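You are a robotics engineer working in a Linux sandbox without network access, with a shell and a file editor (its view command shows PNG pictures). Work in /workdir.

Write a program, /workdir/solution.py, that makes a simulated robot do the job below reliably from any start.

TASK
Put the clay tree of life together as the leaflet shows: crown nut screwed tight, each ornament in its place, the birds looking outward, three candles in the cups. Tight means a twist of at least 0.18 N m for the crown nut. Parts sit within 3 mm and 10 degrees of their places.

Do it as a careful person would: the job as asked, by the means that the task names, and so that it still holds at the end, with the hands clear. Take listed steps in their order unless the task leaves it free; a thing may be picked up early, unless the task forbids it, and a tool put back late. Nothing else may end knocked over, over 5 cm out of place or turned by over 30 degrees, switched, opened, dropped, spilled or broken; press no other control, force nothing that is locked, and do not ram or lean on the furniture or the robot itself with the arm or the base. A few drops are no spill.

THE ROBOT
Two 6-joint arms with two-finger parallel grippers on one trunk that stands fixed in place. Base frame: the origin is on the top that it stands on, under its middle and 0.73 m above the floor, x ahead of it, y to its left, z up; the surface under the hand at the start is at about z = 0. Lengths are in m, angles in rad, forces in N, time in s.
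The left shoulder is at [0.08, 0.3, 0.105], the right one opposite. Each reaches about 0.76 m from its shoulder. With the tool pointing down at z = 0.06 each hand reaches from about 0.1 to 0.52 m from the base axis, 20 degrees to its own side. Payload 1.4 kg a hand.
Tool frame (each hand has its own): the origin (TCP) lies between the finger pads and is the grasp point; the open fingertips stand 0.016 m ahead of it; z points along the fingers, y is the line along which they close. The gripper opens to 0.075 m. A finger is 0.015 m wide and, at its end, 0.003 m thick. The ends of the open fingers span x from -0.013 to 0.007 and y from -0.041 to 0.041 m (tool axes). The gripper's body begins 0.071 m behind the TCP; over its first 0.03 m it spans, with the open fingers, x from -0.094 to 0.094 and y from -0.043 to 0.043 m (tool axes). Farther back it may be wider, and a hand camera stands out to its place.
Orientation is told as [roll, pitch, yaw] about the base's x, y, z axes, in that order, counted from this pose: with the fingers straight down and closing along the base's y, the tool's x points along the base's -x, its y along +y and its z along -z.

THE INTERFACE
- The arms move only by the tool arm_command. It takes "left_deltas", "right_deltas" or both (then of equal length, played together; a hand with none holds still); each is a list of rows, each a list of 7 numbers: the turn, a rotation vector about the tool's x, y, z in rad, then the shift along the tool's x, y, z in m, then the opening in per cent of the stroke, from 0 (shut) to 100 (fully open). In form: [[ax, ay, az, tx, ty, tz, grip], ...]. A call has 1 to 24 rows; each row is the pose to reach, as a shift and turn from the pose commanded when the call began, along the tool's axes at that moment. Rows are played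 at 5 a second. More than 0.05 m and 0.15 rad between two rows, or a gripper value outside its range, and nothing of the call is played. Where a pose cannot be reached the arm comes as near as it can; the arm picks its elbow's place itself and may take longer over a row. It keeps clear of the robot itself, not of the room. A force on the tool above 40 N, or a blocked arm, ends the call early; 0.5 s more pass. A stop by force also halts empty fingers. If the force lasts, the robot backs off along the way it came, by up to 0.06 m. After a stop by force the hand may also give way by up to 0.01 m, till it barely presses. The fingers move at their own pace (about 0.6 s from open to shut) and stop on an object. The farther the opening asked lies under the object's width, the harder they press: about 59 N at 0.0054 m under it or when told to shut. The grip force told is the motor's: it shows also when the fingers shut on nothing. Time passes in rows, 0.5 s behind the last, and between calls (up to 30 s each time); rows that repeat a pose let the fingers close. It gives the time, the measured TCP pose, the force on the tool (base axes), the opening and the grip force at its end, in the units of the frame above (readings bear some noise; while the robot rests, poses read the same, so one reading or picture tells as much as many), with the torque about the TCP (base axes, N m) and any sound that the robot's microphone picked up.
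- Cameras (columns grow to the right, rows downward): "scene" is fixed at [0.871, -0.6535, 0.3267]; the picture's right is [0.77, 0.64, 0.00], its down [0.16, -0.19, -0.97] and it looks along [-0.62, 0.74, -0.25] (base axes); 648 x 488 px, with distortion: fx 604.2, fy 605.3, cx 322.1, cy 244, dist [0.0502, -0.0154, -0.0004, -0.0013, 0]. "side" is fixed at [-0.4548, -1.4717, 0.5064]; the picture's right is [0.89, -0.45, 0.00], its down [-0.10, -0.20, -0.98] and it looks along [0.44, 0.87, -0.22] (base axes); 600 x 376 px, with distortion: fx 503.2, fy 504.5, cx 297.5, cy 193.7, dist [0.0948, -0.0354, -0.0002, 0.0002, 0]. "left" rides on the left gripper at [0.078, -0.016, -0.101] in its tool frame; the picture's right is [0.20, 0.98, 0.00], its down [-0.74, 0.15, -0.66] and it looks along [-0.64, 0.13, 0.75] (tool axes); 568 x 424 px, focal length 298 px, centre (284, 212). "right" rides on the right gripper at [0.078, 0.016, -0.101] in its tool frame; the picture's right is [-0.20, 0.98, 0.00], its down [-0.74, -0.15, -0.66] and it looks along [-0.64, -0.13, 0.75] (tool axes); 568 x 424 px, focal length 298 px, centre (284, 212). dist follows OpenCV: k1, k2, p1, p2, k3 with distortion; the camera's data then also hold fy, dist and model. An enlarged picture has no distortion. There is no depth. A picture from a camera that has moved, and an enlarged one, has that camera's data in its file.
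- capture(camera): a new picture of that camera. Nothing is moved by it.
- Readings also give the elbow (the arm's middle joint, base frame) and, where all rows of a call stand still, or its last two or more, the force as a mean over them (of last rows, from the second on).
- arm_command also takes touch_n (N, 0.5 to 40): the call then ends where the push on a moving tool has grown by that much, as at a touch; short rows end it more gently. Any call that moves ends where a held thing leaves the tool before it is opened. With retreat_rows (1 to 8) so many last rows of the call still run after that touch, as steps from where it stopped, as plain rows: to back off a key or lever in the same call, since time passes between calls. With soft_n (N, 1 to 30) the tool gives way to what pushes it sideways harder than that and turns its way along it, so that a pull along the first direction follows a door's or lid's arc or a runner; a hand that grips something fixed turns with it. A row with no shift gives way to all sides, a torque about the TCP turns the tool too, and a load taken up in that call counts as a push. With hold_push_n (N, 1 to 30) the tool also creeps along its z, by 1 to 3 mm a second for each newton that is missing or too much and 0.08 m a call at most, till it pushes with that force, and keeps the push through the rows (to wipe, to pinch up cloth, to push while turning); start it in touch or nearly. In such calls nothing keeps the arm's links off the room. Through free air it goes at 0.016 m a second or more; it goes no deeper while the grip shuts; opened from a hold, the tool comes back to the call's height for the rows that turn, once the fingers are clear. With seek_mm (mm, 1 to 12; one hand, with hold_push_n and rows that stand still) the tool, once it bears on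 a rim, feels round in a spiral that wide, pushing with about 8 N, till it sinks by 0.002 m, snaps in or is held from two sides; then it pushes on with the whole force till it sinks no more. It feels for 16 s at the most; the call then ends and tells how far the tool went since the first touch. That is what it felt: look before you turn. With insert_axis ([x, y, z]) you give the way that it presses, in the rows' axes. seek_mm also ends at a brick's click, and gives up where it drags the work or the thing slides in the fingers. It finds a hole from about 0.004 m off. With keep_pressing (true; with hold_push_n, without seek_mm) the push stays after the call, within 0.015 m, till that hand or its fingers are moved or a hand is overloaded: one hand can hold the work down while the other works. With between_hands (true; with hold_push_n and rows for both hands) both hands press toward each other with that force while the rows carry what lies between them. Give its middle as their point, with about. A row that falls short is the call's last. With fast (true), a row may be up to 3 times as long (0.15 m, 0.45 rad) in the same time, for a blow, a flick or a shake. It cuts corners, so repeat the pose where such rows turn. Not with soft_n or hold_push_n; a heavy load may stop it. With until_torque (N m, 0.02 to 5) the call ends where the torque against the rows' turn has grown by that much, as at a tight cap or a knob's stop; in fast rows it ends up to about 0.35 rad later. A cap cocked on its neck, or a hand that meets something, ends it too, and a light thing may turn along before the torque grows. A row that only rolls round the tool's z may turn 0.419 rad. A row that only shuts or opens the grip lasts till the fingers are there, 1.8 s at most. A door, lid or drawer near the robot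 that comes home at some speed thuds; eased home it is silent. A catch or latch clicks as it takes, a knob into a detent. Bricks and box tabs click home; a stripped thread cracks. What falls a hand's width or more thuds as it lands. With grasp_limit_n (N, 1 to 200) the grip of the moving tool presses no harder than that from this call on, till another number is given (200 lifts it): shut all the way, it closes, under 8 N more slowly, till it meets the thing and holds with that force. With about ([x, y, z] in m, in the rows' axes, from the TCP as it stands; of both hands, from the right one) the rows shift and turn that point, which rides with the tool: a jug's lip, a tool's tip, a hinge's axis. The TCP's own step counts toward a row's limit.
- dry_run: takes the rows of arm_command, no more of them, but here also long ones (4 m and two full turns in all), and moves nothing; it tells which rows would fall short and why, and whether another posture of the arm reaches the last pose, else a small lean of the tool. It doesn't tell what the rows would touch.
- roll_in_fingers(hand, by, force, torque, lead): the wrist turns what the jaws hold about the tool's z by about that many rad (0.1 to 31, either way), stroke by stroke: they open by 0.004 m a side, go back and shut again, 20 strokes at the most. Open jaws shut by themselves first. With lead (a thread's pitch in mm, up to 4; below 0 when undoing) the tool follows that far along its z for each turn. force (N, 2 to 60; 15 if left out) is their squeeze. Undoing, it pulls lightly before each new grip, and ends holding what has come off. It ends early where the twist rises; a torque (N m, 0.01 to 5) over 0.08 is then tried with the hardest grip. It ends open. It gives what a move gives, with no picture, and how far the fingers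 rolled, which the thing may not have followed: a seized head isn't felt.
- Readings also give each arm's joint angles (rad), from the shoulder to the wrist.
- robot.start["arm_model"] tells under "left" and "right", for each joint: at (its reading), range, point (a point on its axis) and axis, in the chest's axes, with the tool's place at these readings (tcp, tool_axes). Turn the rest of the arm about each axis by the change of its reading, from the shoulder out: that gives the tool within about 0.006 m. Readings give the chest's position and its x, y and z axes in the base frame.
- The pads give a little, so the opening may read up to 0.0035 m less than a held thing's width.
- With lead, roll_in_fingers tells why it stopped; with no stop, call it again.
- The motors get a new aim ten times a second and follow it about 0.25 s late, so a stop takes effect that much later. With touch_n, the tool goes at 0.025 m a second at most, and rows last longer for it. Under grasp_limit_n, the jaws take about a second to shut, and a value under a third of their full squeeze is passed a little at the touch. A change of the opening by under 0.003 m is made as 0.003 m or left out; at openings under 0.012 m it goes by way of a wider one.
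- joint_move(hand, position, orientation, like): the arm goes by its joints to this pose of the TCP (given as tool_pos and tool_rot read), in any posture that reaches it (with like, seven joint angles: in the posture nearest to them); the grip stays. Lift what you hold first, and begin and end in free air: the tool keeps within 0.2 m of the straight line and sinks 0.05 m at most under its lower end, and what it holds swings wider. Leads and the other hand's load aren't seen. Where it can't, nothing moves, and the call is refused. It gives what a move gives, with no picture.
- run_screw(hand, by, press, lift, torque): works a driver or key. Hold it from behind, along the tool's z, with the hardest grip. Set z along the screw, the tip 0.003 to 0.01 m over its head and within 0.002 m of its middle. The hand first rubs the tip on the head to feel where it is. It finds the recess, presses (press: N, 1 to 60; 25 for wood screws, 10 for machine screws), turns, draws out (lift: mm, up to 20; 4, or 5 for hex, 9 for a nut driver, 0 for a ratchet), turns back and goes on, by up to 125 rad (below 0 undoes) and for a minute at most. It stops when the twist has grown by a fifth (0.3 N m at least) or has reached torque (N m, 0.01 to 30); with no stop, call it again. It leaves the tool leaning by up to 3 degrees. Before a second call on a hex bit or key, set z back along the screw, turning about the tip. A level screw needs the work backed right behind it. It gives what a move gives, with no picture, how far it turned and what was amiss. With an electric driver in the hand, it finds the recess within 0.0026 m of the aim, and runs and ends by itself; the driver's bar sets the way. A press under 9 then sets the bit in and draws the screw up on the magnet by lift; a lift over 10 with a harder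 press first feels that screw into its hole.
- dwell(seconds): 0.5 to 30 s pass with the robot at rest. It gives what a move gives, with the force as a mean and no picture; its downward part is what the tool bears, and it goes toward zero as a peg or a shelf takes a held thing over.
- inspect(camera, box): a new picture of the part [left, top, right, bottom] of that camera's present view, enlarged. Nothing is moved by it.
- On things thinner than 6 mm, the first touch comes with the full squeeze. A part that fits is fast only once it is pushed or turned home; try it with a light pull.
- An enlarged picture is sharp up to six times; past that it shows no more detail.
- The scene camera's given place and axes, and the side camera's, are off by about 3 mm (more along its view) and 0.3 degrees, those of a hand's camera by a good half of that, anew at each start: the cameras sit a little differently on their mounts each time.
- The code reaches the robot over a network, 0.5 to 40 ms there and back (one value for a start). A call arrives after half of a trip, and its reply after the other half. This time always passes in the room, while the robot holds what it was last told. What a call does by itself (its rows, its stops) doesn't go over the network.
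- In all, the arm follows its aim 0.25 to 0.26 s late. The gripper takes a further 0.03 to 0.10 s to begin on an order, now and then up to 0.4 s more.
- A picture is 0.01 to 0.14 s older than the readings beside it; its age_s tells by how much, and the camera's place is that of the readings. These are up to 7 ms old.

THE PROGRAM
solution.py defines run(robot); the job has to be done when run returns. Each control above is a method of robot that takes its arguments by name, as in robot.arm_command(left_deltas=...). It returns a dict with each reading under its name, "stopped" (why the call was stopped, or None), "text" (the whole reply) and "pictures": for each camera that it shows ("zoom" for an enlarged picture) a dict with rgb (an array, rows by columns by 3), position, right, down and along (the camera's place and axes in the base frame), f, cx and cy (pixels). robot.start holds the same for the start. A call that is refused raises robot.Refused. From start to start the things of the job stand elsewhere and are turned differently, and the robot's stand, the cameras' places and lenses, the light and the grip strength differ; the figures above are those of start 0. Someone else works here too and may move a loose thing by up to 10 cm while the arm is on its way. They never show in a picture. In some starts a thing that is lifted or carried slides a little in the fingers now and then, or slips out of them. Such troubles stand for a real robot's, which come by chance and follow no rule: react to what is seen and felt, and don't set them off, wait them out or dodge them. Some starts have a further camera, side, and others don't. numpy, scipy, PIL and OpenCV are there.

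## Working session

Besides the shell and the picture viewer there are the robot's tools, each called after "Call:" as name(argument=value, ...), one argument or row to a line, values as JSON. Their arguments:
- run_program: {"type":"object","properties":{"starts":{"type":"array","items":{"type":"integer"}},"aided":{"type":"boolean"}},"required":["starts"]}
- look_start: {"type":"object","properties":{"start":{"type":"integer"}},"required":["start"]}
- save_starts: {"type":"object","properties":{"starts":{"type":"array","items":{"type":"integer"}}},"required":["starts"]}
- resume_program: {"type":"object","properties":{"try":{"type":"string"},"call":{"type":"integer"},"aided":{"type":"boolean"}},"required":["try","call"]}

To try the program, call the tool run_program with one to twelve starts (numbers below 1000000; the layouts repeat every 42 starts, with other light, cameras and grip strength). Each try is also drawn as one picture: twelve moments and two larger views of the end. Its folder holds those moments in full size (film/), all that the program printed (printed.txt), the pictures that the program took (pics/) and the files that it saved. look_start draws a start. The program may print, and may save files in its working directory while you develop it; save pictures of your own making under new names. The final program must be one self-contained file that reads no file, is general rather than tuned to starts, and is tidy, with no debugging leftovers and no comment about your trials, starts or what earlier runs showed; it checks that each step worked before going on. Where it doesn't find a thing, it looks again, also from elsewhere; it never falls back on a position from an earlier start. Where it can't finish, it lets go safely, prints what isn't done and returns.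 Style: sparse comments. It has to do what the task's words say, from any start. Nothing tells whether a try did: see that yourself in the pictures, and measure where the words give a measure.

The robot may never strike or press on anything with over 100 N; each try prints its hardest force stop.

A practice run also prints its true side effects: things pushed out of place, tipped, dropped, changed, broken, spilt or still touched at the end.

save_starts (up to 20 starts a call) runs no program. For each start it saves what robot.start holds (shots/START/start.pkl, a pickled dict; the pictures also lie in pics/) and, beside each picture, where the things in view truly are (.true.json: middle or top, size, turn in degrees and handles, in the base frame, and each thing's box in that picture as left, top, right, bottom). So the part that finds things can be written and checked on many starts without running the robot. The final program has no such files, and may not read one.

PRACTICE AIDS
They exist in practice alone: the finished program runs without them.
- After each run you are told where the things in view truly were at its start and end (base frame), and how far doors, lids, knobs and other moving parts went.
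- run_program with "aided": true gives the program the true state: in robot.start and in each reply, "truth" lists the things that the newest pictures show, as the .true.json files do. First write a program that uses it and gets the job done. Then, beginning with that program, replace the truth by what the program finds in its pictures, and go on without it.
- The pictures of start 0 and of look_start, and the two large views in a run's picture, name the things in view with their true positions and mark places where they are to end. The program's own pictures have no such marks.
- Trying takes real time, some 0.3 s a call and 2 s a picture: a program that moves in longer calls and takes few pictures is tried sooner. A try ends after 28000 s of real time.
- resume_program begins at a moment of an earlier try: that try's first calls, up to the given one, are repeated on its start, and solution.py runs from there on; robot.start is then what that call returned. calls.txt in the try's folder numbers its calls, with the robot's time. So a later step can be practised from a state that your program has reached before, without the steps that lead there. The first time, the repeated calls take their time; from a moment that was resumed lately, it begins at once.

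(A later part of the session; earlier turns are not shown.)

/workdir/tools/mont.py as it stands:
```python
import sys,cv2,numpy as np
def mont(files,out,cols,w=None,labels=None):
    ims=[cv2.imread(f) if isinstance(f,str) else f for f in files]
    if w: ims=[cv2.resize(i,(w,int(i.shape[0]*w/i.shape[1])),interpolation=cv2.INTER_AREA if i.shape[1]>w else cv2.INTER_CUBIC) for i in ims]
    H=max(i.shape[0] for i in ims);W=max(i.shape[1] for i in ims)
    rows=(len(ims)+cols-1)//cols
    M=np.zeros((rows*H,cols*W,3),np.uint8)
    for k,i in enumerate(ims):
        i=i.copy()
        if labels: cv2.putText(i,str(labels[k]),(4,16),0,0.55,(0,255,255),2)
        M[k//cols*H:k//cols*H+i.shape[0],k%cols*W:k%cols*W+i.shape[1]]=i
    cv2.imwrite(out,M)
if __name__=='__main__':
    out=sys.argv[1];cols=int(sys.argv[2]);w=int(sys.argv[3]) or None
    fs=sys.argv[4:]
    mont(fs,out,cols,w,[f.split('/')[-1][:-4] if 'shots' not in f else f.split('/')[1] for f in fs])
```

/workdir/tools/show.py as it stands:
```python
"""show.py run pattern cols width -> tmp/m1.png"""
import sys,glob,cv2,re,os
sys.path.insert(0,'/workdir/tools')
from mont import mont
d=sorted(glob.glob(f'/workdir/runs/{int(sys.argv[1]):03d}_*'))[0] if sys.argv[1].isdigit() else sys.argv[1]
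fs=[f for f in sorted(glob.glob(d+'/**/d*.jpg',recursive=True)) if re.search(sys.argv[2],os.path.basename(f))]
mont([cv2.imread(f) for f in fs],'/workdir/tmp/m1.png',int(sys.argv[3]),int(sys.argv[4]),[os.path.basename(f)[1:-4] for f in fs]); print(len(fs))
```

```bash
cd /workdir; sed -n 349,400p tmp/b_d/5.log | cut -c1-200; grep EVENTS tmp/b_d/5.txt | cut -c1-1500;  sed -n 861,895p tmp/b_d/13.log | cut -c1-200; grep -o "('shoved[^)]*)" tmp/b_d/13.txt
```

```text
FILL orange flower [call 374 t 509 real 54]
  carry orange flower [ 432.9 -101.7   17.7] tilt 0 right cost 1.41 w 29.500000000000004 in part 20 on table 20 -> orange flower [ 287.7 -234.2   69. ] [call 374 t 509 real 54]
       locate orange flower 1 0.84 deg [ 0.1 -0.1 -0. ] mm [0.1 0.1 0.2] d159 c377
       locate orange flower 2 0.92 deg [-0.1  0.1 -0. ] mm [ 0.  0. -0.] d160 c379
       locate orange flower 2 0.94 deg [-0.  0. -0.] mm [ 0.  0. -0.] d161 c381
    pinch 29.5 -> 28.8 0
    bear 25.0 off [-0.   0.1  0.6] tilt 0.1 F [0, 0, 0] w 28.8
       fit_load orange flower 1 0.8 deg [-0.1 -0.2 -0. ] mm [-0. -0.  0.] d162 c384
    insert [call 384 t 522 real 54]
    post 2 [-212.6  113.4   35.1] own [ -43.6 -101.   108.3] [call 386 t 529 real 55]
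       follow_host long bough 2 0.09 deg [ 0.  -0.   6.4] mm [-4.2  4.6 -0.3] d163 c388
       anchored long bough 1 0.0 deg [-0.  0.  0.] mm [ 0.1 -0.1 -0. ] d165 c388
       anchored long bough 1 0.09 deg [-0.1  0.   0.2] mm [-3.7  5.  -2.4] d166 c388
  !! TROUBLE Trouble the long bough is not where it was ['fill', 'carry', 'insert', 'watch'] [call 388 t 529 real 55]
    find_foot [call 391 t 541 real 56]
      disc 0.7 [ 296. -184.    0.]
      disc 0.31 [ 312. -176.    0.]
      disc 0.0 [248. 288.   0.]
      disc 0.0 [ 40. 400.   0.]
      disc 0.0 [ 40. 400.   0.]
      disc 0.0 [160. 472.   0.]
      disc 0.0 [160. 472.   0.]
      disc 0.62 [ 296. -176.    0.]
      disc 0.0 [600. 288.   0.]
      disc 0.0 [632. 312.   0.]
      disc 0.0 [ 64. 416.   0.]
      disc 0.0 [ 64. 416.   0.]
      disc 0.0 [152. 496.   0.]
      disc 0.0 [152. 496.   0.]
  !! TROUBLE Trouble the foot is not to be found ['fill', 'carry', 'find_foot'] [call 415 t 565 real 58]
RECOVER orange flower [call 415 t 565 real 58]
    find_foot [call 419 t 575 real 58]
      disc 0.65 [ 288. -184.    0.]
      disc 0.0 [336. 352.   0.]
      disc 0.0 [240. 288.   0.]
      disc 0.0 [536.  72.   0.]
      disc 0.0 [536.  72.   0.]
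      disc 0.0 [176. 232.   0.]
      disc 0.0 [176. 232.   0.]
      disc 0.55 [ 296. -184.    0.]
      disc 0.0 [144. 328.   0.]
      disc 0.0 [240. 288.   0.]
      disc 0.0 [ 56. 424.   0.]
      disc 0.0 [ 56. 424.   0.]
      disc 0.0 [144. 408.   0.]
      disc 0.0 [144. 408.   0.]
  !! TROUBLE Trouble the foot is not to be found ['run', 'work', 'recover', 'find_foot'] [call 445 t 610 real 61]
RECOVER orange flower [call 445 t 610 real 61]
    find_foot [call 449 t 621 real 61]
      disc 0.6 [ 288. -184.    0.]
      disc 0.0 [504. 320.   0.]
      disc 0.0 [288. 312.   0.]
EVENTS [('shoved', 'foot'), ('shoved', 'foot'), ('shoved', 'cactus'), ('shoved', 'pomegranate'), ('grip', 'foot', np.float64(0.1)), ('table', 'foot', np.float64(-0.0035)), ('grip', 'pomegranate', np.float64(-0.1)), ('seated', 'pomegranate', [-0.0, -0.3, -0.8]), ('grip', 'pomegranate', np.float64(-0.1)), ('seated', 'pomegranate', [-0.1, 0.1, -1.1]), ('grip', 'cactus', np.float64(0.3)), ('seated', 'cactus', [-0.3, 0.1, -0.7]), ('shoved', 'orange flower'), ('grip', 'cactus', np.float64(-0.0)), ('seated', 'cactus', [0.2, -0.5, -1.1]), ('grip', 'long bough', np.float64(0.3)), ('seated', 'long bough', [-0.3, -0.4, -1.1]), ('grip', 'pink flower', np.float64(-0.2)), ('seated', 'pink flower', [-0.5, -0.3, -1.1]), ('shoved', 'foot'), ('grip', 'orange flower', np.float64(-0.2)), ('shoved', 'yellow bird'), ('shoved', 'yellow bird'), ('shoved', 'yellow bird'), ('shoved', 'yellow bird'), ('table', 'orange flower', np.float64(0.0031))]
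FILL left candle [call 821 t 1019 real 145]
  carry candle [ 185.7 -100.2   34. ] tilt 0 left cost 1.05 w 18.000000000000004 in part 20 on table 20 -> left candle [374.4 272.   88.5] [call 821 t 1019 real 146]
       locate candle 1 0.9 deg [0.1 0.  0. ] mm [-0.3 -0.6 -0.5] d339 c824
       locate candle 2 0.88 deg [-0.  0.  0.] mm [-0.   0.1  0.1] d340 c826
       locate candle 2 0.88 deg [-0.  0.  0.] mm [-0.   0.2  0.1] d341 c828
    pinch 18.0 -> 17.5 0
    bear 25.0 off [ 0.5 -0.3  0.8] tilt 0.1 F [0, 0, 0] w 17.5
       fit_load candle 1 0.88 deg [0.1 0.1 0. ] mm [ 0.1  0.1 -0. ] d342 c831
    insert [call 831 t 1031 real 146]
    post 2 [ -48.2 -270.3   79.7] own [-97.3  53.7 125. ] [call 833 t 1039 real 148]
       follow_host long bough 2 0.04 deg [-0.  -0.  -0.6] mm [-5.   1.9 -0.2] d343 c835
       anchored long bough 1 0.01 deg [ 0.  -0.  -0.1] mm [ 0.1 -1.4  0.8] d345 c835
       anchored long bough 1 0.03 deg [ 0. -0. -0.] mm [0.8 0.7 0.9] d346 c835
  !! TROUBLE Trouble the long bough is not where it was ['fill', 'carry', 'insert', 'watch'] [call 835 t 1039 real 148]
    find_foot [call 837 t 1045 real 148]
      disc 0.54 [304. 240.   0.]
      disc 0.54 [304. 240.   0.]
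      disc 0.0 [ 352. -344.    0.]
      disc 0.01 [ 496. -496.    0.]
      disc 0.01 [ 496. -496.    0.]
      disc 0.01 [ 512. -472.    0.]
      disc 0.01 [ 512. -472.    0.]
      disc 0.54 [304. 240.   0.]
      disc 0.54 [304. 240.   0.]
      disc 0.0 [ 296. -328.    0.]
      disc 0.0 [ 296. -328.    0.]
      disc 0.0 [ 296. -328.    0.]
      disc 0.03 [ 480. -528.    0.]
      disc 0.03 [ 480. -528.    0.]
  !! TROUBLE Trouble the foot is not to be found ['fill', 'carry', 'find_foot'] [call 858 t 1065 real 151]
RECOVER left candle [call 858 t 1065 real 151]
    find_foot [call 862 t 1075 real 151]
      disc 0.59 [296. 224.   0.]
      disc 0.0 [ 496. -176.    0.]
      disc 0.0 [ 296. -400.    0.]
('shoved', 'long bough')
('shoved', 'candle')
('shoved', 'foot')
('shoved', 'foot')
('shoved', 'foot')
('shoved', 'foot')
('shoved', 'foot')
```

```bash
cd /workdir; cat src/c_vision.py
```

```text
# ---------------------------------------------------------------- pictures

# Typical (red - green, green - blue) of each colour, as shares of the brightest channel.
TINTS = {BLUE: [(-0.1, -0.5), (-0.06, -0.28), (0.1, -0.25)], PINK: [(0.72, -0.28), (0.42, -0.2), (0.75, -0.13)],
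         GREEN: [(-0.5, 0.52), (-0.28, 0.3), (-0.22, 0.52)], RED: [(0.73, 0.04), (0.48, 0.03), (0.73, 0.09)],
         ORANGE: [(0.62, 0.25), (0.5, 0.24)], YELLOW: [(0.05, 0.65), (0.02, 0.5), (0.2, 0.52), (0.35, 0.48), (0.48, 0.42)],
         TEAL: [(-0.58, -0.03), (-0.33, 0.0)], PURPLE: [(0.37, -0.54), (0.36, -0.38)],
         WOOD: [(0.32, 0.25), (0.22, 0.29), (0.1, 0.28), (0.25, 0.17)], GREY: [(0, 0), (0.1, 0.1), (-0.12, 0.08), (0.17, 0.03)]}


def tint_table():
    """For each hue and saturation, how far it belongs to each colour."""
    grid = np.stack(np.meshgrid(*[np.linspace(-1, 1, 129)] * 2, indexing="ij"), -1)
    far = np.stack([((grid[..., None, :] - np.array(TINTS[c])) ** 2).sum(-1).min(-1) for c in sorted(TINTS)], -1)
    like = np.exp(-(far - far.min(-1, keepdims=True)) / 0.008)
    return (like / like.sum(-1, keepdims=True)).astype(np.float32)


def likeness_table():
    """How well one colour may pass for another in shade or glare; the last row is for no colour."""
    table = np.diag(np.arange(METAL + 2) < WOOD).astype(float)
    for a, b, share in ((ORANGE, YELLOW, 0.5), (ORANGE, RED, 0.5), (PINK, RED, 0.5), (GREEN, TEAL, 0.3), (BLUE, PURPLE, 0.3)):
        table[a, b] = table[b, a] = share
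    return table


TINT_TABLE, ALIKE = tint_table(), likeness_table()


def tint(rgb, wood=(255, 1.0)):
    """Indices into the tint table. Bright orange pales to the colour of wood, but stays redder than wood as bright."""
    top = rgb.max(-1) + 3
    red, yellow = ((rgb[..., k] - rgb[..., k + 1]) / top for k in (0, 1))
    pale = (top > wood[0]) & (red > wood[1] + 0.055 - 0.001 * (top - wood[0])) & (red < 0.56) & (np.abs(yellow - 0.28) < 0.14)
    return tuple((64 * np.where(pale, orange, v) + 64.5).astype(int) for v, orange in zip((red, yellow), TINTS[ORANGE][0]))


def wood_tone(rgb):
    """The usual brightness of the wood in a picture, and its redness at that brightness."""
    wood = rgb[TINT_TABLE[tint(rgb)][..., WOOD] > 0.5]
    if len(wood) < 200:
        return 255, 1.0
    level = np.sort(wood[:, 0])[len(wood) // 2]
    wood = wood[np.abs(wood[:, 0] - level) < 8]
    return max(level, 170), max(np.percentile(1 - wood[:, 1] / wood[:, 0], 80), 0.11)


def membership(rgb, colour, wood):
    """How far pixels (floats) are of this colour, from 0 to 1."""
    a, b = tint(rgb, wood)
    share = TINT_TABLE[a, b, np.minimum(colour, GREY)]
    return np.where(colour == DARK, np.clip((95 - rgb.max(-1)) / 30, 0, 1) * TINT_TABLE[a, b, WOOD:].sum(-1), share)


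class View:
    """A picture with its camera. Slack is how far (m) things may show off their true places."""
    hands = []

    def __init__(self, picture):
        self.rgb = np.asarray(picture["rgb"], np.float32)
        self.wood = wood_tone(self.rgb[::6, ::6])
        axes = np.array([picture[k] for k in ("right", "down", "along")]).T
        self.pose, self.slack = pose(Rotation.from_matrix(axes).as_matrix(), picture["position"]), 5e-5
        self.f = float(picture["f"])
        self.centre = np.array([picture["cx"], picture["cy"]], float)
        self.size = np.array(self.rgb.shape[1::-1])

    def pixels(self, X):
        """Where points of the camera's frame show."""
        return self.centre + self.f * X[..., :2] / np.maximum(X[..., 2:], 1e-3)

    def project(self, X):
        return self.pixels(apply(inv(self.pose), X))

    def rays(self, uv):
        return np.concatenate([(uv - self.centre) / self.f, np.ones(uv.shape[:-1] + (1,))], -1)

    def direction(self, uv):
        return unit(self.rays(uv) @ self.pose[:3, :3].T)

    def scale(self, X):
        """Pixels to the metre at a point."""
        return self.f / max(apply(inv(self.pose), X)[2], 0.06)

    def holds(self, uv, border=2):
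        return ((uv > border) & (uv < self.size - border)).all(-1)

    def sample(self, uv):
        at = (uv - 0.5).astype(np.float32)
        return cv2.remap(self.rgb, at[..., 0], at[..., 1], cv2.INTER_LINEAR, borderMode=cv2.BORDER_REPLICATE)


class Outline:
    """One piece as a camera sees it."""

    def __init__(self, view, piece, T):
        X = apply(T, piece.points)
        self.colour = piece.colour
        self.whole = X[:, 2].min() > 0.01
        uv = view.pixels(X)
        self.low, self.high = uv.min(0), uv.max(0)
        self.shown = X[:, 2].max() > 0.01 and (self.high > 0).all() and (self.low < view.size).all()
        if self.shown:
            order = cv2.convexHull(uv.astype(np.float32), returnPoints=False)[:, 0]
            self.corners, self.polygon = X[order], uv[order]
            normals = piece.planes[:, :3] @ T[:3, :3].T
            offset = piece.planes[:, 3] - normals @ T[:3, 3]
            nearness = -normals / np.where(offset == 0, 1e-9, offset)[:, None]
            self.front, self.back = nearness[offset > 0].T, nearness[offset <= 0].T
            self.shown = self.front.size > 0

    def samples(self, step):
        edges = np.roll(self.polygon, -1, 0) - self.polygon
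        length = np.linalg.norm(edges, axis=1)
        ends = np.cumsum(length)
        at = np.arange(step / 2, ends[-1], step)
        k = np.searchsorted(ends, at)
        part = 1 - (ends[k] - at) / length[k]
        X = self.corners[k] + part[:, None] * (self.corners[(k + 1) % len(ends)] - self.corners[k])
        return X, edges[k, ::-1] * [1, -1] / length[k, None]


def outlines(view, shape, T):
    T = inv(view.pose) @ T
    return [o for o in (Outline(view, piece, T) for piece in shape) if o.shown]


def first_hit(view, shown, uv):
    """Which of the outlines each pixel shows, or -1."""
    rays = view.rays(uv)
    nearest, who = np.zeros(len(uv)), np.full(len(uv), -1)
    for k, o in enumerate(shown):
        i = np.flatnonzero(((uv >= o.low) & (uv <= o.high)).all(1))
        if len(i):
            w = (rays[i] @ o.front).min(1)
            hit = (w > nearest[i]) & (w > (rays[i] @ o.back).max(1))
            nearest[i[hit]], who[i[hit]] = w[hit], k
    return who


def contour(view, shape, T, others, step):
    """Points of the shape's visible colour borders: place in the camera's frame, outward normal, both colours."""
    own = outlines(view, shape, T)
    parts = [(*o.samples(step), k) for k, o in enumerate(own) if o.whole]
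    if not parts:
        return np.zeros((0, 3)), np.zeros((0, 2)), np.zeros(0, int), np.zeros(0, int)
    X, n = np.vstack([p[0] for p in parts]), np.vstack([p[1] for p in parts])
    owner = np.concatenate([np.full(len(p[0]), p[2]) for p in parts])
    keep = view.holds(view.pixels(X), 4)
    X, n, owner = X[keep], n[keep], owner[keep]
    uv = view.pixels(X)
    shown = own + others
    colours = np.array([o.colour for o in shown] + [-1])
    inner, outer, beyond = first_hit(view, shown, np.vstack([uv - 0.3 * n, uv + 0.7 * n, uv + 3 * n])).reshape(3, -1)
    keep = (inner == owner) & (colours[outer] != colours[owner]) & (colours[beyond] == colours[outer])
    return X[keep], n[keep], colours[owner[keep]], colours[outer[keep]]


def find_borders(view, uv, n, inside, outside, reach):
    """How far along each normal the border truly lies, and how clear it is (0 to 1)."""
    stride = max(1.0, reach / 14)
    half = int(np.ceil(reach / stride)) + 4
    t = np.arange(-half, half + 1) * stride
    rgb = view.sample(uv[:, None] + t[:, None] * n[:, None])
    own = membership(rgb, inside[:, None], view.wood)
    known = (outside >= 0) & (outside < WOOD) & (inside >= GREY)
    own[known] = 1 - membership(rgb[known], outside[known, None], view.wood)
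    sums = np.cumsum(own, 1)
    drop = (2 * sums[:, 3:-3] - sums[:, :-6] - sums[:, 6:]) / 3
    mids = t[3:-3] + stride / 2
    change = np.linalg.norm(rgb[:, 5:-1] + rgb[:, 4:-2] - rgb[:, 3:-3] - rgb[:, 2:-4], axis=2) / 2
    metal = inside == METAL
    drop[metal] = np.minimum(change[metal] / 60, 0.7) * (reach <= 6)
    k = np.argmax(drop * (1 - 0.4 * (mids / t[-1]) ** 2), 1)
    rows = np.arange(len(uv))
    at, clear = mids[k], drop[rows, k]
    if stride == 1:
        fine = np.arange(-3.5, 3.6, 0.5)
        rgb = view.sample(uv[:, None] + (at[:, None] + fine)[..., None] * n[:, None])
        slope = ((rgb[:, 2:] - rgb[:, :-2]) ** 2).sum(2) ** 0.5
        j = 1 + np.argmax((slope * np.exp(-(fine[1:-1] / 3) ** 2))[:, 1:-1], 1)
        a, b, c = slope[rows, j - 1], slope[rows, j], slope[rows, j + 1]
        at = at + fine[j + 1] + 0.5 * np.clip((c - a) / np.maximum(4 * b - 2 * a - 2 * c, 1e-6), -1, 1)
    return at, np.clip(clear, 0, 1)


def information(turns, shifts, R=np.eye(3), lever=np.zeros(3)):
    """Weights of a belief with these spreads (rad, m) along the axes R; lever leads from its pivot to the thing's middle."""
    A = block_diag(R.T, R.T)
    A[3:, :3] = R.T @ np.cross(lever, np.eye(3)).T
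    A /= np.r_[np.broadcast_to(turns, 3), np.broadcast_to(shifts, 3)][:, None]
    return A.T @ A


class Fit:
    """A shape's pose, refined until its borders lie on those of the pictures.
    Each view may also slip sideways by its slack, and show all borders a little too far out or in."""

    def __init__(self, views, kind, T, belief, others, reaches):
        self.pose, self.slips = T, np.zeros((len(views), 3))
        self.weights, self.score = belief, 0.0
        hidden = [view.hands + [o for s, P in others for o in outlines(view, s, P)] for view in views]
        prior = block_diag(belief, *(np.diag(1 / np.square([v.slack, v.slack, 1.5e-4])) for v in views))
        for reach in reaches:
            matches = [m for k, view in enumerate(views) for m in self.match(k, view, kind, hidden[k], reach)]
            if not matches:
                return
            for _ in range(4):
                c = apply(self.pose, kind.centre)
                J, r, clear, noise, wide = (np.concatenate(v) for v in zip(*[self.errors(c, *m) for m in matches]))
                w = clear ** 2 * (clear > 0.25) / (1 + (r / wide) ** 2) ** 2 / noise ** 2
                off = np.r_[gap(T, self.pose)[:3], c - apply(T, kind.centre), self.slips.ravel()]
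                spread = inv(J.T @ (J * w[:, None]) + prior)
                step = -spread @ (J.T @ (w * r) + prior @ off)
                self.pose, self.slips = nudged(self.pose, step[:6], c), self.slips + step[6:].reshape(-1, 3)
        self.weights = inv(spread[:6, :6])
        self.score = float(np.sum((clear > 0.3) * np.exp(-(r / wide) ** 2)) / (len(r) + 8))

    def match(self, k, view, kind, hidden, reach):
        scale = view.scale(apply(self.pose, kind.centre))
        X, n, inside, outside = contour(view, kind.shape, self.pose, hidden, np.clip(scale * kind.radius / 30, 2, 6))
        if len(X) < 8:
            return []
        reach = max(reach * MM * scale, 2.5)
        uv = view.pixels(X) + scale * self.slips[k, :2]
        at, clear = find_borders(view, uv, n, inside, outside, reach)
        slip = np.zeros((len(X), self.slips.size))
        slip[:, 3 * k:3 * k + 3] = scale * np.c_[n, np.ones(len(X))]
        return [(view, apply(inv(self.pose) @ view.pose, X), n, slip, (uv * n).sum(1) + at, clear, reach)]

    def errors(self, c, view, local, n, slip, goal, clear, reach):
        P = apply(self.pose, local)
        X = apply(inv(view.pose), P)
        g = np.c_[n, -(n * X[:, :2]).sum(1) / X[:, 2]] * (view.f / X[:, 2:]) @ view.pose[:3, :3].T
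        r = (view.pixels(X) * n).sum(1) + slip @ self.slips.ravel() - goal
        one = np.ones(len(r))
        return np.c_[np.cross(P - c, g), g, slip], r, clear, one * max(1.5, reach / 3), one * max(1.5, reach / 2)


# ---------------------------------------------------------------- finding things

def painted(view, items, shrink, border=0):
    """The colour that each pixel of a shrunk picture from above should have, or -1; items are shapes with poses."""
    canvas = np.full(view.size[::-1] // shrink + 2 * border, -1, np.int16)
    to_camera = inv(view.pose)
    for piece, X in sorted(((p, apply(T, p.points)) for shape, T in items for p in shape), key=lambda p: p[1][:, 2].max()):
        X = apply(to_camera, X)
        if X[:, 2].min() > 0.01:
            corners = cv2.convexHull(np.round((view.pixels(X) / shrink + border - 0.5) * 8).astype(np.int32))
            cv2.fillConvexPoly(canvas, corners, int(piece.colour), shift=3)
    return canvas


def grown(mask, radius):
    return cv2.distanceTransform((~mask).astype(np.uint8), cv2.DIST_L2, 3) <= radius


class Patch:
    """Coloured pixels that hang together in a shrunk picture."""

    def __init__(self, view, shrink, colours, covered, mask):
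        self.view, self.shrink, self.colours, self.covered, self.mask = view, shrink, colours, covered, mask
        self.pixels = (np.argwhere(mask)[:, ::-1] + 0.5) * shrink
        self.middle = self.pixels.mean(0)
        self.point = meet([view], [self.middle], 0.018)
        self.area = len(self.pixels) * (shrink / view.scale(self.point)) ** 2

    def might_be(self, kind):
        share = ALIKE[kind.colour, self.colours[self.mask]].mean()
        return share > 0.25 and 0.18 < self.area / kind.area < 3.5

    def match(self, kind, T, slip=None):
        """How well a kind in this pose covers the patch, and where its middle then shows.
        It is shifted by the slip (m) if one is given, else onto the patch."""
        canvas, middle = painted(self.view, [(kind.shape, T)], self.shrink, 40), apply(T, kind.centre)
        v, u = np.nonzero(canvas >= 0)
        own, u, v = canvas[v, u], u - 40, v - 40
        shift = np.zeros(2) if slip is None else slip * self.view.scale(middle) / self.shrink
        for again in range(3 * (slip is None), -1, -1):
            x, y = u + round(shift[0]), v + round(shift[1])
            i = np.flatnonzero((x >= 0) & (y >= 0) & (x < self.mask.shape[1]) & (y < self.mask.shape[0]))
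            inside = self.mask[y[i], x[i]].sum()
            i = i[~self.covered[y[i], x[i]] & (own[i] < WOOD)]
            if again and len(i):
                shift = self.middle / self.shrink - 0.5 - [u[i].mean(), v[i].mean()]
        score = ALIKE[own[i], self.colours[y[i], x[i]]].sum() / max(len(i) + len(self.pixels) - inside, 0.6 * len(u), 1)
        return score, self.view.project(middle) + shift * self.shrink


def find_patches(view, known, screens, shrink, scale):
    """The patches that neither known things explain nor screens cover, the largest first.
    A motley patch may be two things, so each of its main colours counts as a patch too."""
    size = view.size // shrink
    rgb = view.rgb[shrink // 2::shrink, shrink // 2::shrink][:size[1], :size[0]]
    colours = np.where(rgb.max(-1) > 28, TINT_TABLE[tint(rgb, view.wood)].argmax(-1), GREY)
    reach, expected = scale * MM / shrink, painted(view, known, shrink)
    covered = grown(painted(view, screens, shrink) >= 0, 2 * reach)
    for colour in range(WOOD):
        covered |= grown(ALIKE[expected, colour] >= 0.5, 7 * reach) & (colours == colour)
    spare = (colours < WOOD) & ~covered
    spare &= grown(~grown(~spare, max(reach, 1)), 2 * reach + 1)
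    count, labels = cv2.connectedComponents(grown(spare, 1.5 * reach).astype(np.uint8))
    found = []
    for mask in (spare & (labels == k) for k in range(1, count)):
        shares = np.bincount(colours[mask], minlength=WOOD) / max(mask.sum(), 1)
        parts = [mask & (colours == c) for c in range(WOOD) if 0.2 < shares[c] < 0.75]
        found += [Patch(view, shrink, colours, covered | mask & ~part, part) for part in [mask] + parts if part.sum() > 12]
    return sorted((p for p in found if p.area > 1e-4), key=lambda p: -p.area)


def meet(views, pixels, height):
    """The point nearest to the pixels' rays; the height only settles what they leave open."""
    A, b = 0.01 * np.outer(EZ, EZ), 0.01 * height * EZ
    for view, uv in zip(views, pixels):
        across = np.eye(3) - np.outer(view.direction(uv), view.direction(uv))
        A, b = A + across, b + across @ view.pose[:3, 3]
    return np.linalg.solve(A + 1e-9 * np.eye(3), b)


def hovers(points, others):
    low = np.r_[points[np.argmin(points[:, 2])] - 0.008 * EZ, 1]
    return low[2] > 0 and not any((piece.planes @ inv(T) @ low).max() < 0.008 for shape, T in others for piece in shape)


def recognise(patches, kinds, others):
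    """The kind and pose that best explain patches of one thing in one or more views, after their score."""
    views, guesses, best = [p.view for p in patches], [], (0.0, None, None)
    for kind in kinds:
        for rest in kind.attitudes:
            height = apply(rest, kind.centre)[2]
            T = shifted(rest, meet(views, [p.middle for p in patches], height) - height * EZ)
            scores, pixels = zip(*[p.match(kind, T) for p in patches])
            T = shifted(T, meet(views, pixels, height) - apply(T, kind.centre))
            guesses.append((np.mean(scores) + 0.02 * (rest[2, 2] > 0.99), kind, T))
    tried = []
    for _, kind, T in sorted(guesses, key=lambda g: -g[0]):
        if len(tried) < 4 and not any(k is kind and kind.apart(T, other) < 0.5 for k, other in tried):
            tried.append((kind, T))
            belief = information([0.1, 0.1, 0.3], [0.01, 0.01, 0.001 if len(views) == 1 else 0.01])
            fit = Fit(views, kind, T, belief, others, (12, 8, 5, 3, 2, 1) if kind.radius > 0.05 else (5, 3, 2, 1))
            score = 0.65 * np.mean([p.match(kind, fit.pose, s[:2])[0] for p, s in zip(patches, fit.slips)]) + 0.35 * fit.score
            score += 0.03 * (fit.pose[2, 2] > 0.95) - 0.27 * hovers(apply(fit.pose, kind.points), others)
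            best = max(best, (score, kind, fit.pose), key=lambda b: b[0])
    return best


def find_disc(view):
    """Where on the table a picture shows the foot's blue ring round its pink middle, after how clearly it does."""
    spots = np.mgrid[0.04:0.64:0.008, -0.64:0.56:0.008, 0:1].reshape(3, -1).T
    shares = {colour: membership(view.rgb, np.array(colour), view.wood) for colour in (BLUE, PINK)}
    scores = 0.0
    for colour, r, z, weight in ((PINK, 30, 22, 0.3), (BLUE, 48, 18, 0.35), (BLUE, 66, 16, 0.35), (BLUE, 90, 16, -0.4)):
        uv = view.project(spots[:, None] + np.c_[disc(0, 0, r, 20), np.full(20, z)] * MM)
        at = np.clip(uv, 0, view.size - 1).astype(int)
        scores = scores + weight * (shares[colour][at[..., 1], at[..., 0]] * view.holds(uv)).mean(1)
    return scores.max(), spots[np.argmax(scores)]


def find_board(views, masks, corners, places):
    """Where a pale board with these corners stands; places are tried first, masks tell where the hand shows."""
    share = np.linspace(0.08, 0.92, 7)[:, None, None]
    sides = np.roll(corners, -1, 0) - corners
    rim = (corners + share * sides).reshape(-1, 3)
    outward = np.tile(unit(np.roll(sides, 1, 0)), (len(share), 1))

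    def scores(poses, offset):
        total, count = 0.0, 0.3
        X = apply(poses, np.vstack([rim - offset * outward, rim + offset * outward]))
        for view, mask in zip(views, masks):
            local = apply(inv(view.pose), X)
            uv = view.pixels(local)
            at = np.clip(uv, 0, view.size - 1).astype(int)
            seen = view.holds(uv) & (local[..., 2] > 0.1) & (local[..., 2] < 0.7) & ~mask[at[..., 1], at[..., 0]]
            inner, outer = np.split(view.rgb.min(-1)[at[..., 1], at[..., 0]], 2, axis=1)
            seen = np.logical_and(*np.split(seen, 2, axis=1))
            total, count = total + seen * np.clip(7 * (inner - outer) / (inner + outer + 1), -1, 1), count + seen
        return (total / count).mean(1)

    best = places[np.argmax(scores(places, 0.008))]
    for step, offset in ((0.003, 0.005), (0.001, 0.003)):
        x = np.array(list(itertools.product(range(-4, 5), repeat=3))) * step
        poses = pose(spin(2, 4 * x[:, 2]) @ best[:3, :3], best[:3, 3] + x * [1, 1, 0])
        found = scores(poses, offset)
        best = poses[np.argmax(found)]
    return found.max(), best
```

```bash
cd /workdir; ls runs; ls runs/028_start76 | grep -v "^d[0-9]\|^state" ; grep -il "someone\|moved" runs/*/*.txt | head -30; grep -h "is not where it was\|has moved" runs/0[12]*/log.txt | cut -c1-150 | head -40
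```

```text
004_start1
005_start10
005_start14
005_start18
005_start24
005_start26
005_start31
005_start33
005_start37
005_start38
005_start4
005_start7
005_start9
006_start0
007_start0
008_start12
008_start8
009_start12
010_start12
011_start8
012_start35
013_start35
014_start35
015_start35
016_start35
017_start35
018_start35
019_start35
020_start35
021_start35
022_start24
022_start38
022_start9
023_start21
023_start24
023_start33
024_start35
025_start35
026_start35
027_start75
028_start66
028_start76
calls.txt
film
film.png
log.txt
pics
printed.txt
solution.py
runs/008_start12/printed.txt
runs/008_start8/printed.txt
runs/024_start35/log.txt
runs/024_start35/printed.txt
  !! TROUBLE Trouble the crown nut is not where it was ['carry', 'take', '__enter__', 'hand_at', 'locate'] [call 953 t 1470 real 2506]
  !! TROUBLE Trouble the crown nut is not where it was ['carry', 'take', '__enter__', 'hand_at', 'locate'] [call 1154 t 1728 real 2793]
  !! TROUBLE Trouble the crown nut has moved ['fill', 'carry', 'take', '__enter__', 'hand_at'] [call 1192 t 1771 real 2848]
  !! TROUBLE Trouble the crown nut is not where it was ['carry', 'take', '__enter__', 'hand_at', 'locate'] [call 1210 t 1805 real 2879]
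  !! TROUBLE Trouble the crown nut is not where it was ['carry', 'take', '__enter__', 'hand_at', 'locate'] [call 1421 t 2097 real 3168]
  !! TROUBLE Trouble the crown nut is not where it was ['carry', 'take', '__enter__', 'hand_at', 'locate'] [call 1599 t 2310 real 3408]
  !! TROUBLE Trouble the cactus is not where it was ['carry', 'take', '__enter__', 'hand_at', 'locate'] [call 358 t 546 real 607]
  !! TROUBLE Trouble the pink flower is not where it was ['carry', 'take', '__enter__', 'hand_at', 'locate'] [call 326 t 460 real 510]
  !! TROUBLE Trouble the pomegranate is not where it was ['carry', 'take', '__enter__', 'hand_at', 'locate'] [call 175 t 260 real 277]
  !! TROUBLE Trouble the cactus is not where it was ['carry', 'take', '__enter__', 'hand_at', 'locate'] [call 243 t 364 real 393]
```

```bash
cd /workdir; grep -n "^[A-Z]\|carry\|!!\|searched" runs/028_start76/log.txt | cut -c1-210
```

```text
1:BEGIN foot [call 2 t 0 real 3]
99:   searched: missing [] unsure [] [call 136 t 180 real 197]
103:STAND_FOOT foot [call 136 t 180 real 200]
105:FILL foot [call 136 t 180 real 200]
106:  carry foot [171.8 -23.2  74.5] tilt 0 left cost 0.61 w 5.6 in part 20 on table 20 -> foot [252.   0.  -0.] [call 136 t 180 real 200]
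117:STAND_FOOT foot [call 152 t 199 real 223]
133:FILL front left pomegranate [call 172 t 252 real 271]
134:  carry pomegranate [ 121.2 -183.6   22. ] tilt 0 right cost 1.14 w 28.0 in part 10 on table 10 -> front left pomegranate [209.3  39.7  21.6] [call 172 t 252 real 271]
135:   !! SOUND 174 heard: thud
137:  !! TROUBLE Trouble the pomegranate is not where it was ['carry', 'take', '__enter__', 'hand_at', 'locate'] [call 175 t 260 real 277]
138:RECOVER front left pomegranate [call 175 t 260 real 277]
146:   searched: missing [] unsure [] [call 190 t 280 real 297]
147:FILL front left pomegranate [call 190 t 280 real 297]
148:  carry pomegranate [350.8  83.6  22. ] tilt 0 left cost 1.33 w 28.0 in part 30 on table 30 -> front left pomegranate [209.3  39.7  21.6] [call 190 t 280 real 297]
176:FILL front right pomegranate [call 221 t 310 real 334]
177:  carry pomegranate [ 112.6 -106.1   21.5] tilt 147 left cost 7.47 w 30.0 in part 104 on table 45 -> free spot [ 178.2 -139.6   15.6] [call 221 t 310 real 349]
180:   !! STOP 229 stopped in row 4 (left hand): the force on the tool changed by as much as was asked; the commanded pose now lies on the row's line, as far along as the tool got
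181:  !! TROUBLE Trouble the arm was stopped ['carry', 'take', '__enter__', 'hand_at', 'follow_up'] [call 229 t 335 real 364]
182:RECOVER front right pomegranate [call 231 t 337 real 366]
187:FILL front right pomegranate [call 240 t 350 real 380]
188:  carry cactus [359.1 -16.2  27.1] tilt 0 left cost 8.89 w 24.5 in part 30 on table 30 -> free spot [ 245.  -172.1   15. ] [call 240 t 350 real 385]
190:  !! TROUBLE Trouble the cactus is not where it was ['carry', 'take', '__enter__', 'hand_at', 'locate'] [call 243 t 364 real 393]
191:RECOVER front right pomegranate [call 243 t 364 real 393]
200:   searched: missing [] unsure [] [call 269 t 397 real 425]
201:FILL front right pomegranate [call 269 t 397 real 425]
202:  carry pomegranate [ 111.9 -104.5   19.4] tilt 151 right cost 7.83 w 30.0 in part 122 on table 30 -> free spot [181.8 -72.8   4.9] [call 269 t 397 real 439]
205:   !! STOP 276 stopped in row 4 (right hand): the force on the tool changed by as much as was asked; the commanded pose now lies on the row's line, as far along as the tool got
206:  !! TROUBLE Trouble the arm was stopped ['carry', 'take', '__enter__', 'hand_at', 'follow_up'] [call 276 t 422 real 457]
207:RECOVER front right pomegranate [call 278 t 425 real 458]
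211:FILL front right pomegranate [call 285 t 436 real 469]
212:  carry pomegranate [ 112.6 -105.6   16.5] tilt 152 right cost 10.41 w 28.0 in part 120 on table 32 -> free spot [151.3 -57.9  15.6] [call 285 t 436 real 479]
228:   searched: missing [] unsure [] [call 312 t 480 real 519]
229:FILL front right pomegranate [call 312 t 480 real 519]
230:  carry pomegranate [157.9 -37.7  13.1] tilt 68 right cost 2.22 w 28.0 in part 60 on table 8 -> front right pomegranate [378.4 -16.2  21.6] [call 312 t 480 real 519]
273:FILL back left cactus [call 356 t 519 real 568]
274:  carry cactus [237.7 384.1  27.1] tilt 0 left cost 1.11 w 24.5 in part 0 on table 0 -> back left cactus [372.7  89.4  21.6] [call 356 t 519 real 569]
306:FILL back right cactus [call 389 t 557 real 616]
307:  carry cactus [352.5 -84.2  12.8] tilt 91 left cost 6.96 w 42.0 in part 83 on table 18 -> free spot [ 173.4 -208.3   13.3] [call 389 t 557 real 624]
311:   !! STOP 402 stopped in row 1 (left hand): the force on the tool passed its limit at 40 N (the readings are from after the stop); the commanded pose is now the measured one
312:  !! TROUBLE Trouble the fingers did not close as they should ['fill', 'carry', 'take', 'pinch', 'pinch'] [call 402 t 587 real 654]
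314:RECOVER back right cactus [call 404 t 590 real 657]
319:FILL back right cactus [call 414 t 605 real 672]
320:  carry cactus [357.2 -85.8   6.4] tilt 96 left cost 6.98 w 40.0 in part 95 on table 15 -> free spot [122.5  -5.6  13.3] [call 414 t 605 real 678]
333:   searched: missing [] unsure [] [call 438 t 641 real 714]
334:FILL back right cactus [call 438 t 641 real 714]
335:  carry cactus [149.4 -10.7  12.8] tilt 91 right cost 3.13 w 24.5 in part 60 on table 31 -> back right cactus [433.   82.   21.6] [call 438 t 641 real 714]
363:FILL long bough [call 471 t 681 real 764]
364:  carry long bough [370.3 303.   31.4] tilt 0 left cost 2.26 w 7.0 in part 20 on table 20 -> long bough [378.5  80.8  50.5] [call 471 t 681 real 765]
371:  !! TROUBLE Trouble the long bough does not show in the fingers ['fill', 'carry', 'take', 'look_at_load', 'fit_load'] [call 483 t 698 real 779]
372:RECOVER long bough [call 483 t 698 real 779]
379:  !! TROUBLE Trouble the long bough does not show in the fingers ['lay_aside', 'set_down', 'look_at_load', 'fit_load'] [call 493 t 719 real 810]
380:   !! STOP 496 stopped in row 2 (left hand): the force on the tool passed its limit at 41 N (the readings are from after the stop); the commanded pose is now the measured one
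381:  !! TROUBLE Trouble the arm was stopped ['lay_aside', 'set_down', 'bear', 'follow_up'] [call 497 t 724 real 816]
382:RECOVER long bough [call 497 t 724 real 816]
398:ABORT the foot is not to be found
399:  !! TROUBLE Trouble the foot is not to be found ['run', 'work', 'recover', 'find_foot'] [call 526 t 761 real 880]
403:ABORT the long bough does not show in the fingers
404:  !! TROUBLE Trouble the long bough does not show in the fingers ['lay_aside', 'set_down', 'look_at_load', 'fit_load'] [call 528 t 766 real 889]
405:   !! STOP 530 stopped in row 3 (left hand): the force on the tool passed its limit at 40 N (the readings are from after the stop); the commanded pose is now the measured one
406:ABORT the arm was stopped
407:  !! TROUBLE Trouble the arm was stopped ['lay_aside', 'set_down', 'bear', 'follow_up'] [call 531 t 771 real 896]
```

```bash
cd /workdir; sed -n 363,384p runs/028_start76/log.txt | cut -c1-200; cat tools/dev.py | head -70; python tools/show.py runs/028_start76 "long_bough" 3 560; ls runs/028_start76/d0*long_bough*
```

```text
FILL long bough [call 471 t 681 real 764]
  carry long bough [370.3 303.   31.4] tilt 0 left cost 2.26 w 7.0 in part 20 on table 20 -> long bough [378.5  80.8  50.5] [call 471 t 681 real 765]
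       locate long bough 1 0.69 deg [0.  0.4 0. ] mm [-1.5 -0.8  1.1] d180 c474
       locate long bough 2 0.62 deg [-0.   0.1  0. ] mm [ 1.  -1.6  0.1] d181 c477
       locate long bough 2 0.71 deg [ 0.1  0.1 -0. ] mm [ 0.3 -0.3 -0.5] d182 c480
    pinch 7.0 -> 6.4 50.7
    bear 25.0 off [ 1.6  0.1 -0.7] tilt 0.0 F [-0.4, 0.2, -3.0] w 6.6
       fit_load long bough 1 0.15 deg [ 1.9 -1.1  0.7] mm [-0.2  2.7 -5.9] d183 c483
  !! TROUBLE Trouble the long bough does not show in the fingers ['fill', 'carry', 'take', 'look_at_load', 'fit_load'] [call 483 t 698 real 779]
RECOVER long bough [call 483 t 698 real 779]
    find_foot [call 487 t 706 real 790]
      disc 0.87 [376.  80.   0.]
       spot_foot foot 1 0.69 deg [ 0.1 -0.1 -0. ] mm [-0.2 -0.2  0.2] d184 c490
    lay_aside [call 490 t 709 real 797]
    set_down [call 490 t 709 real 798]
       fit_load long bough 1 0.12 deg [4.  2.5 1.1] mm [-0.5  2.1 -6.7] d185 c493
  !! TROUBLE Trouble the long bough does not show in the fingers ['lay_aside', 'set_down', 'look_at_load', 'fit_load'] [call 493 t 719 real 810]
   !! STOP 496 stopped in row 2 (left hand): the force on the tool passed its limit at 41 N (the readings are from after the stop); the commanded pose is now the measured one
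  !! TROUBLE Trouble the arm was stopped ['lay_aside', 'set_down', 'bear', 'follow_up'] [call 497 t 724 real 816]
RECOVER long bough [call 497 t 724 real 816]
    find_foot [call 501 t 731 real 826]
      disc 0.82 [408. 168.   0.]
import sys,glob,pickle,os
sys.path.insert(0,'/workdir/tools')
from mont import mont
import grid
def source(upto='z'): return ''.join(open(f).read() for f in sorted(glob.glob('/workdir/src/?_*.py')) if os.path.basename(f)[0]<=upto)
for _f in sorted(glob.glob('/workdir/src/?_*.py')): exec(compile(open(_f).read(),_f,'exec'))
np.set_printoptions(precision=2,suppress=True,linewidth=170)
def draw(view,items,others=(),up=1,im=None,col=(255,255,255),gain=1):
    if im is None:
        im=(255*(view.rgb[:,:,::-1]/255)**(1/gain)).astype(np.uint8).copy()
        if up!=1: im=cv2.resize(im,None,fx=up,fy=up,interpolation=cv2.INTER_CUBIC)
    for k,(s,T) in enumerate(items):
        h=[o for j,(s2,P) in enumerate(list(items)+list(others)) if j!=k for o in outlines(view,s2,P)]
        X,n,a,b=contour(view,s,T,h,4/up)
        for p in view.pixels(X)*up: cv2.circle(im,(int(p[0]*16-8),int(p[1]*16-8)),14,col,-1,cv2.LINE_AA,4)
    return im
def aspic(view): return dict(rgb=view.rgb.astype(np.uint8),position=view.pose[:3,3],right=view.pose[:3,0],down=view.pose[:3,1],along=view.pose[:3,2],f=view.f,cx=view.centre[0],cy=view.centre[1])
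def rd(r,h):
    T=pose(Rotation.from_euler('xyz',r[h+'_tool_rot']).as_matrix()@DOWN,r[h+'_tool_pos'])
    return T,inverse(h,T)[0]
def sdist(view,piece,T,q):
    uv=view.pixels(apply(inv(view.pose)@T,piece.points)); P=uv[cv2.convexHull(uv.astype(np.float32),returnPoints=False)[:,0]]
    e=np.roll(P,-1,0)-P; k=np.linalg.norm(e,axis=1)>1e-3; n=unit(e[k,::-1]*[1,-1])
    return (q@n.T-(n*P[k]).sum(1)).max(1)
def owned(view,shape,T,others,reach,step=4):
    X,n,a,b=contour(view,shape,T,others,step); uv=view.pixels(X)
    if len(X)<8: return None
    at,cl=find_borders(view,uv,n,a,b,reach)
    own=outlines(view,shape,T); Tc=inv(view.pose)@T
    idx=np.array([k for k,p in enumerate(shape) if Outline(view,p,Tc).shown])
    who=idx[first_hit(view,own,uv-0.3*n)]
    k=cl>0.35
    return (uv+at[:,None]*n)[k],who[k],cl[k]
def bundle(build,P,obs,fixed=(),rounds=(8,5,4,3,3),sig=2.0,belief=None,others=None,colours=None):
    """obs: list of [view,T,T_prior]; P dict of params"""
    names=[k for k in P if k not in fixed]; P=dict(P); P0=dict(P)
    belief=information(0.1,0.03) if belief is None else belief
    for reach in rounds:
        S=build(P); Sd=[build({**P,k:P[k]+0.05}) for k in names]
        H=np.eye(len(names))/sig**2; g=np.array([P[k]-P0[k] for k in names])/sig**2; back=[]; allr=[]
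        for i,o in enumerate(obs):
            v,T,Tp=o; m=owned(v,build(P,colours[i]) if colours and colours[i] else S,T,others[i] if others else [],reach)
            if m is None: back.append(None); continue
            q,who,cl=m
            def res(S2,T2,base=None):
                r=np.zeros(len(q)) if base is None else base.copy()
                for k in np.unique(who):
                    if base is not None and S2[k].points.shape==S[k].points.shape and np.allclose(S2[k].points,S[k].points,atol=1e-9): continue
                    r[who==k]=sdist(v,S2[k],T2,q[who==k])
                return r
            r=res(S,T); allr.append(r)
            A=np.array([(res(s,T,r)-r)/0.05 for s in Sd]).T
            B=np.array([(res(S,nudged(T,e*1e-4))-r)/1e-4 for e in np.eye(6)]).T
            w=cl**2/(1+(r/max(1.2,reach/3))**2)**2/1.5**2
            BB=np.linalg.inv(B.T@(B*w[:,None])+belief); AB=A.T@(B*w[:,None]); gb=B.T@(w*r)+belief@gap(Tp,T)
            H+=A.T@(A*w[:,None])-AB@BB@AB.T; g+=A.T@(w*r)-AB@BB@gb; back.append((BB,AB,gb))
        d=-np.linalg.solve(H,g)
        for k,x in zip(names,d): P[k]+=x
        for o,b in zip(obs,back):
            if b: o[1]=nudged(o[1],-b[0]@(b[2]+b[1].T@d))
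    sd=np.sqrt(np.diag(np.linalg.inv(H)))
    print('mad px',np.median(np.abs(np.concatenate(allr))).round(2),' '.join(f'{k}={P[k]:.2f}({s:.2f})' for k,s in zip(names,sd)))
    return P
12
runs/028_start76/d0028_rec1_long_bough_0.31.jpg
runs/028_start76/d0030_rec1_long_bough_0.31.jpg
runs/028_start76/d0039_rec1_long_bough_0.70.jpg
runs/028_start76/d0040_rec1_long_bough_0.65.jpg
runs/028_start76/d0061_rec2_long_bough_0.70.jpg
runs/028_start76/d0062_rec2_long_bough_0.65.jpg
runs/028_start76/d0180_locate_long_bough_0.69.jpg
runs/028_start76/d0181_locate_long_bough_0.62.jpg
runs/028_start76/d0182_locate_long_bough_0.71.jpg
runs/028_start76/d0183_fit_load_long_bough_0.15.jpg
runs/028_start76/d0185_fit_load_long_bough_0.12.jpg
runs/028_start76/d0186_fit_load_long_bough_0.11.jpg
```

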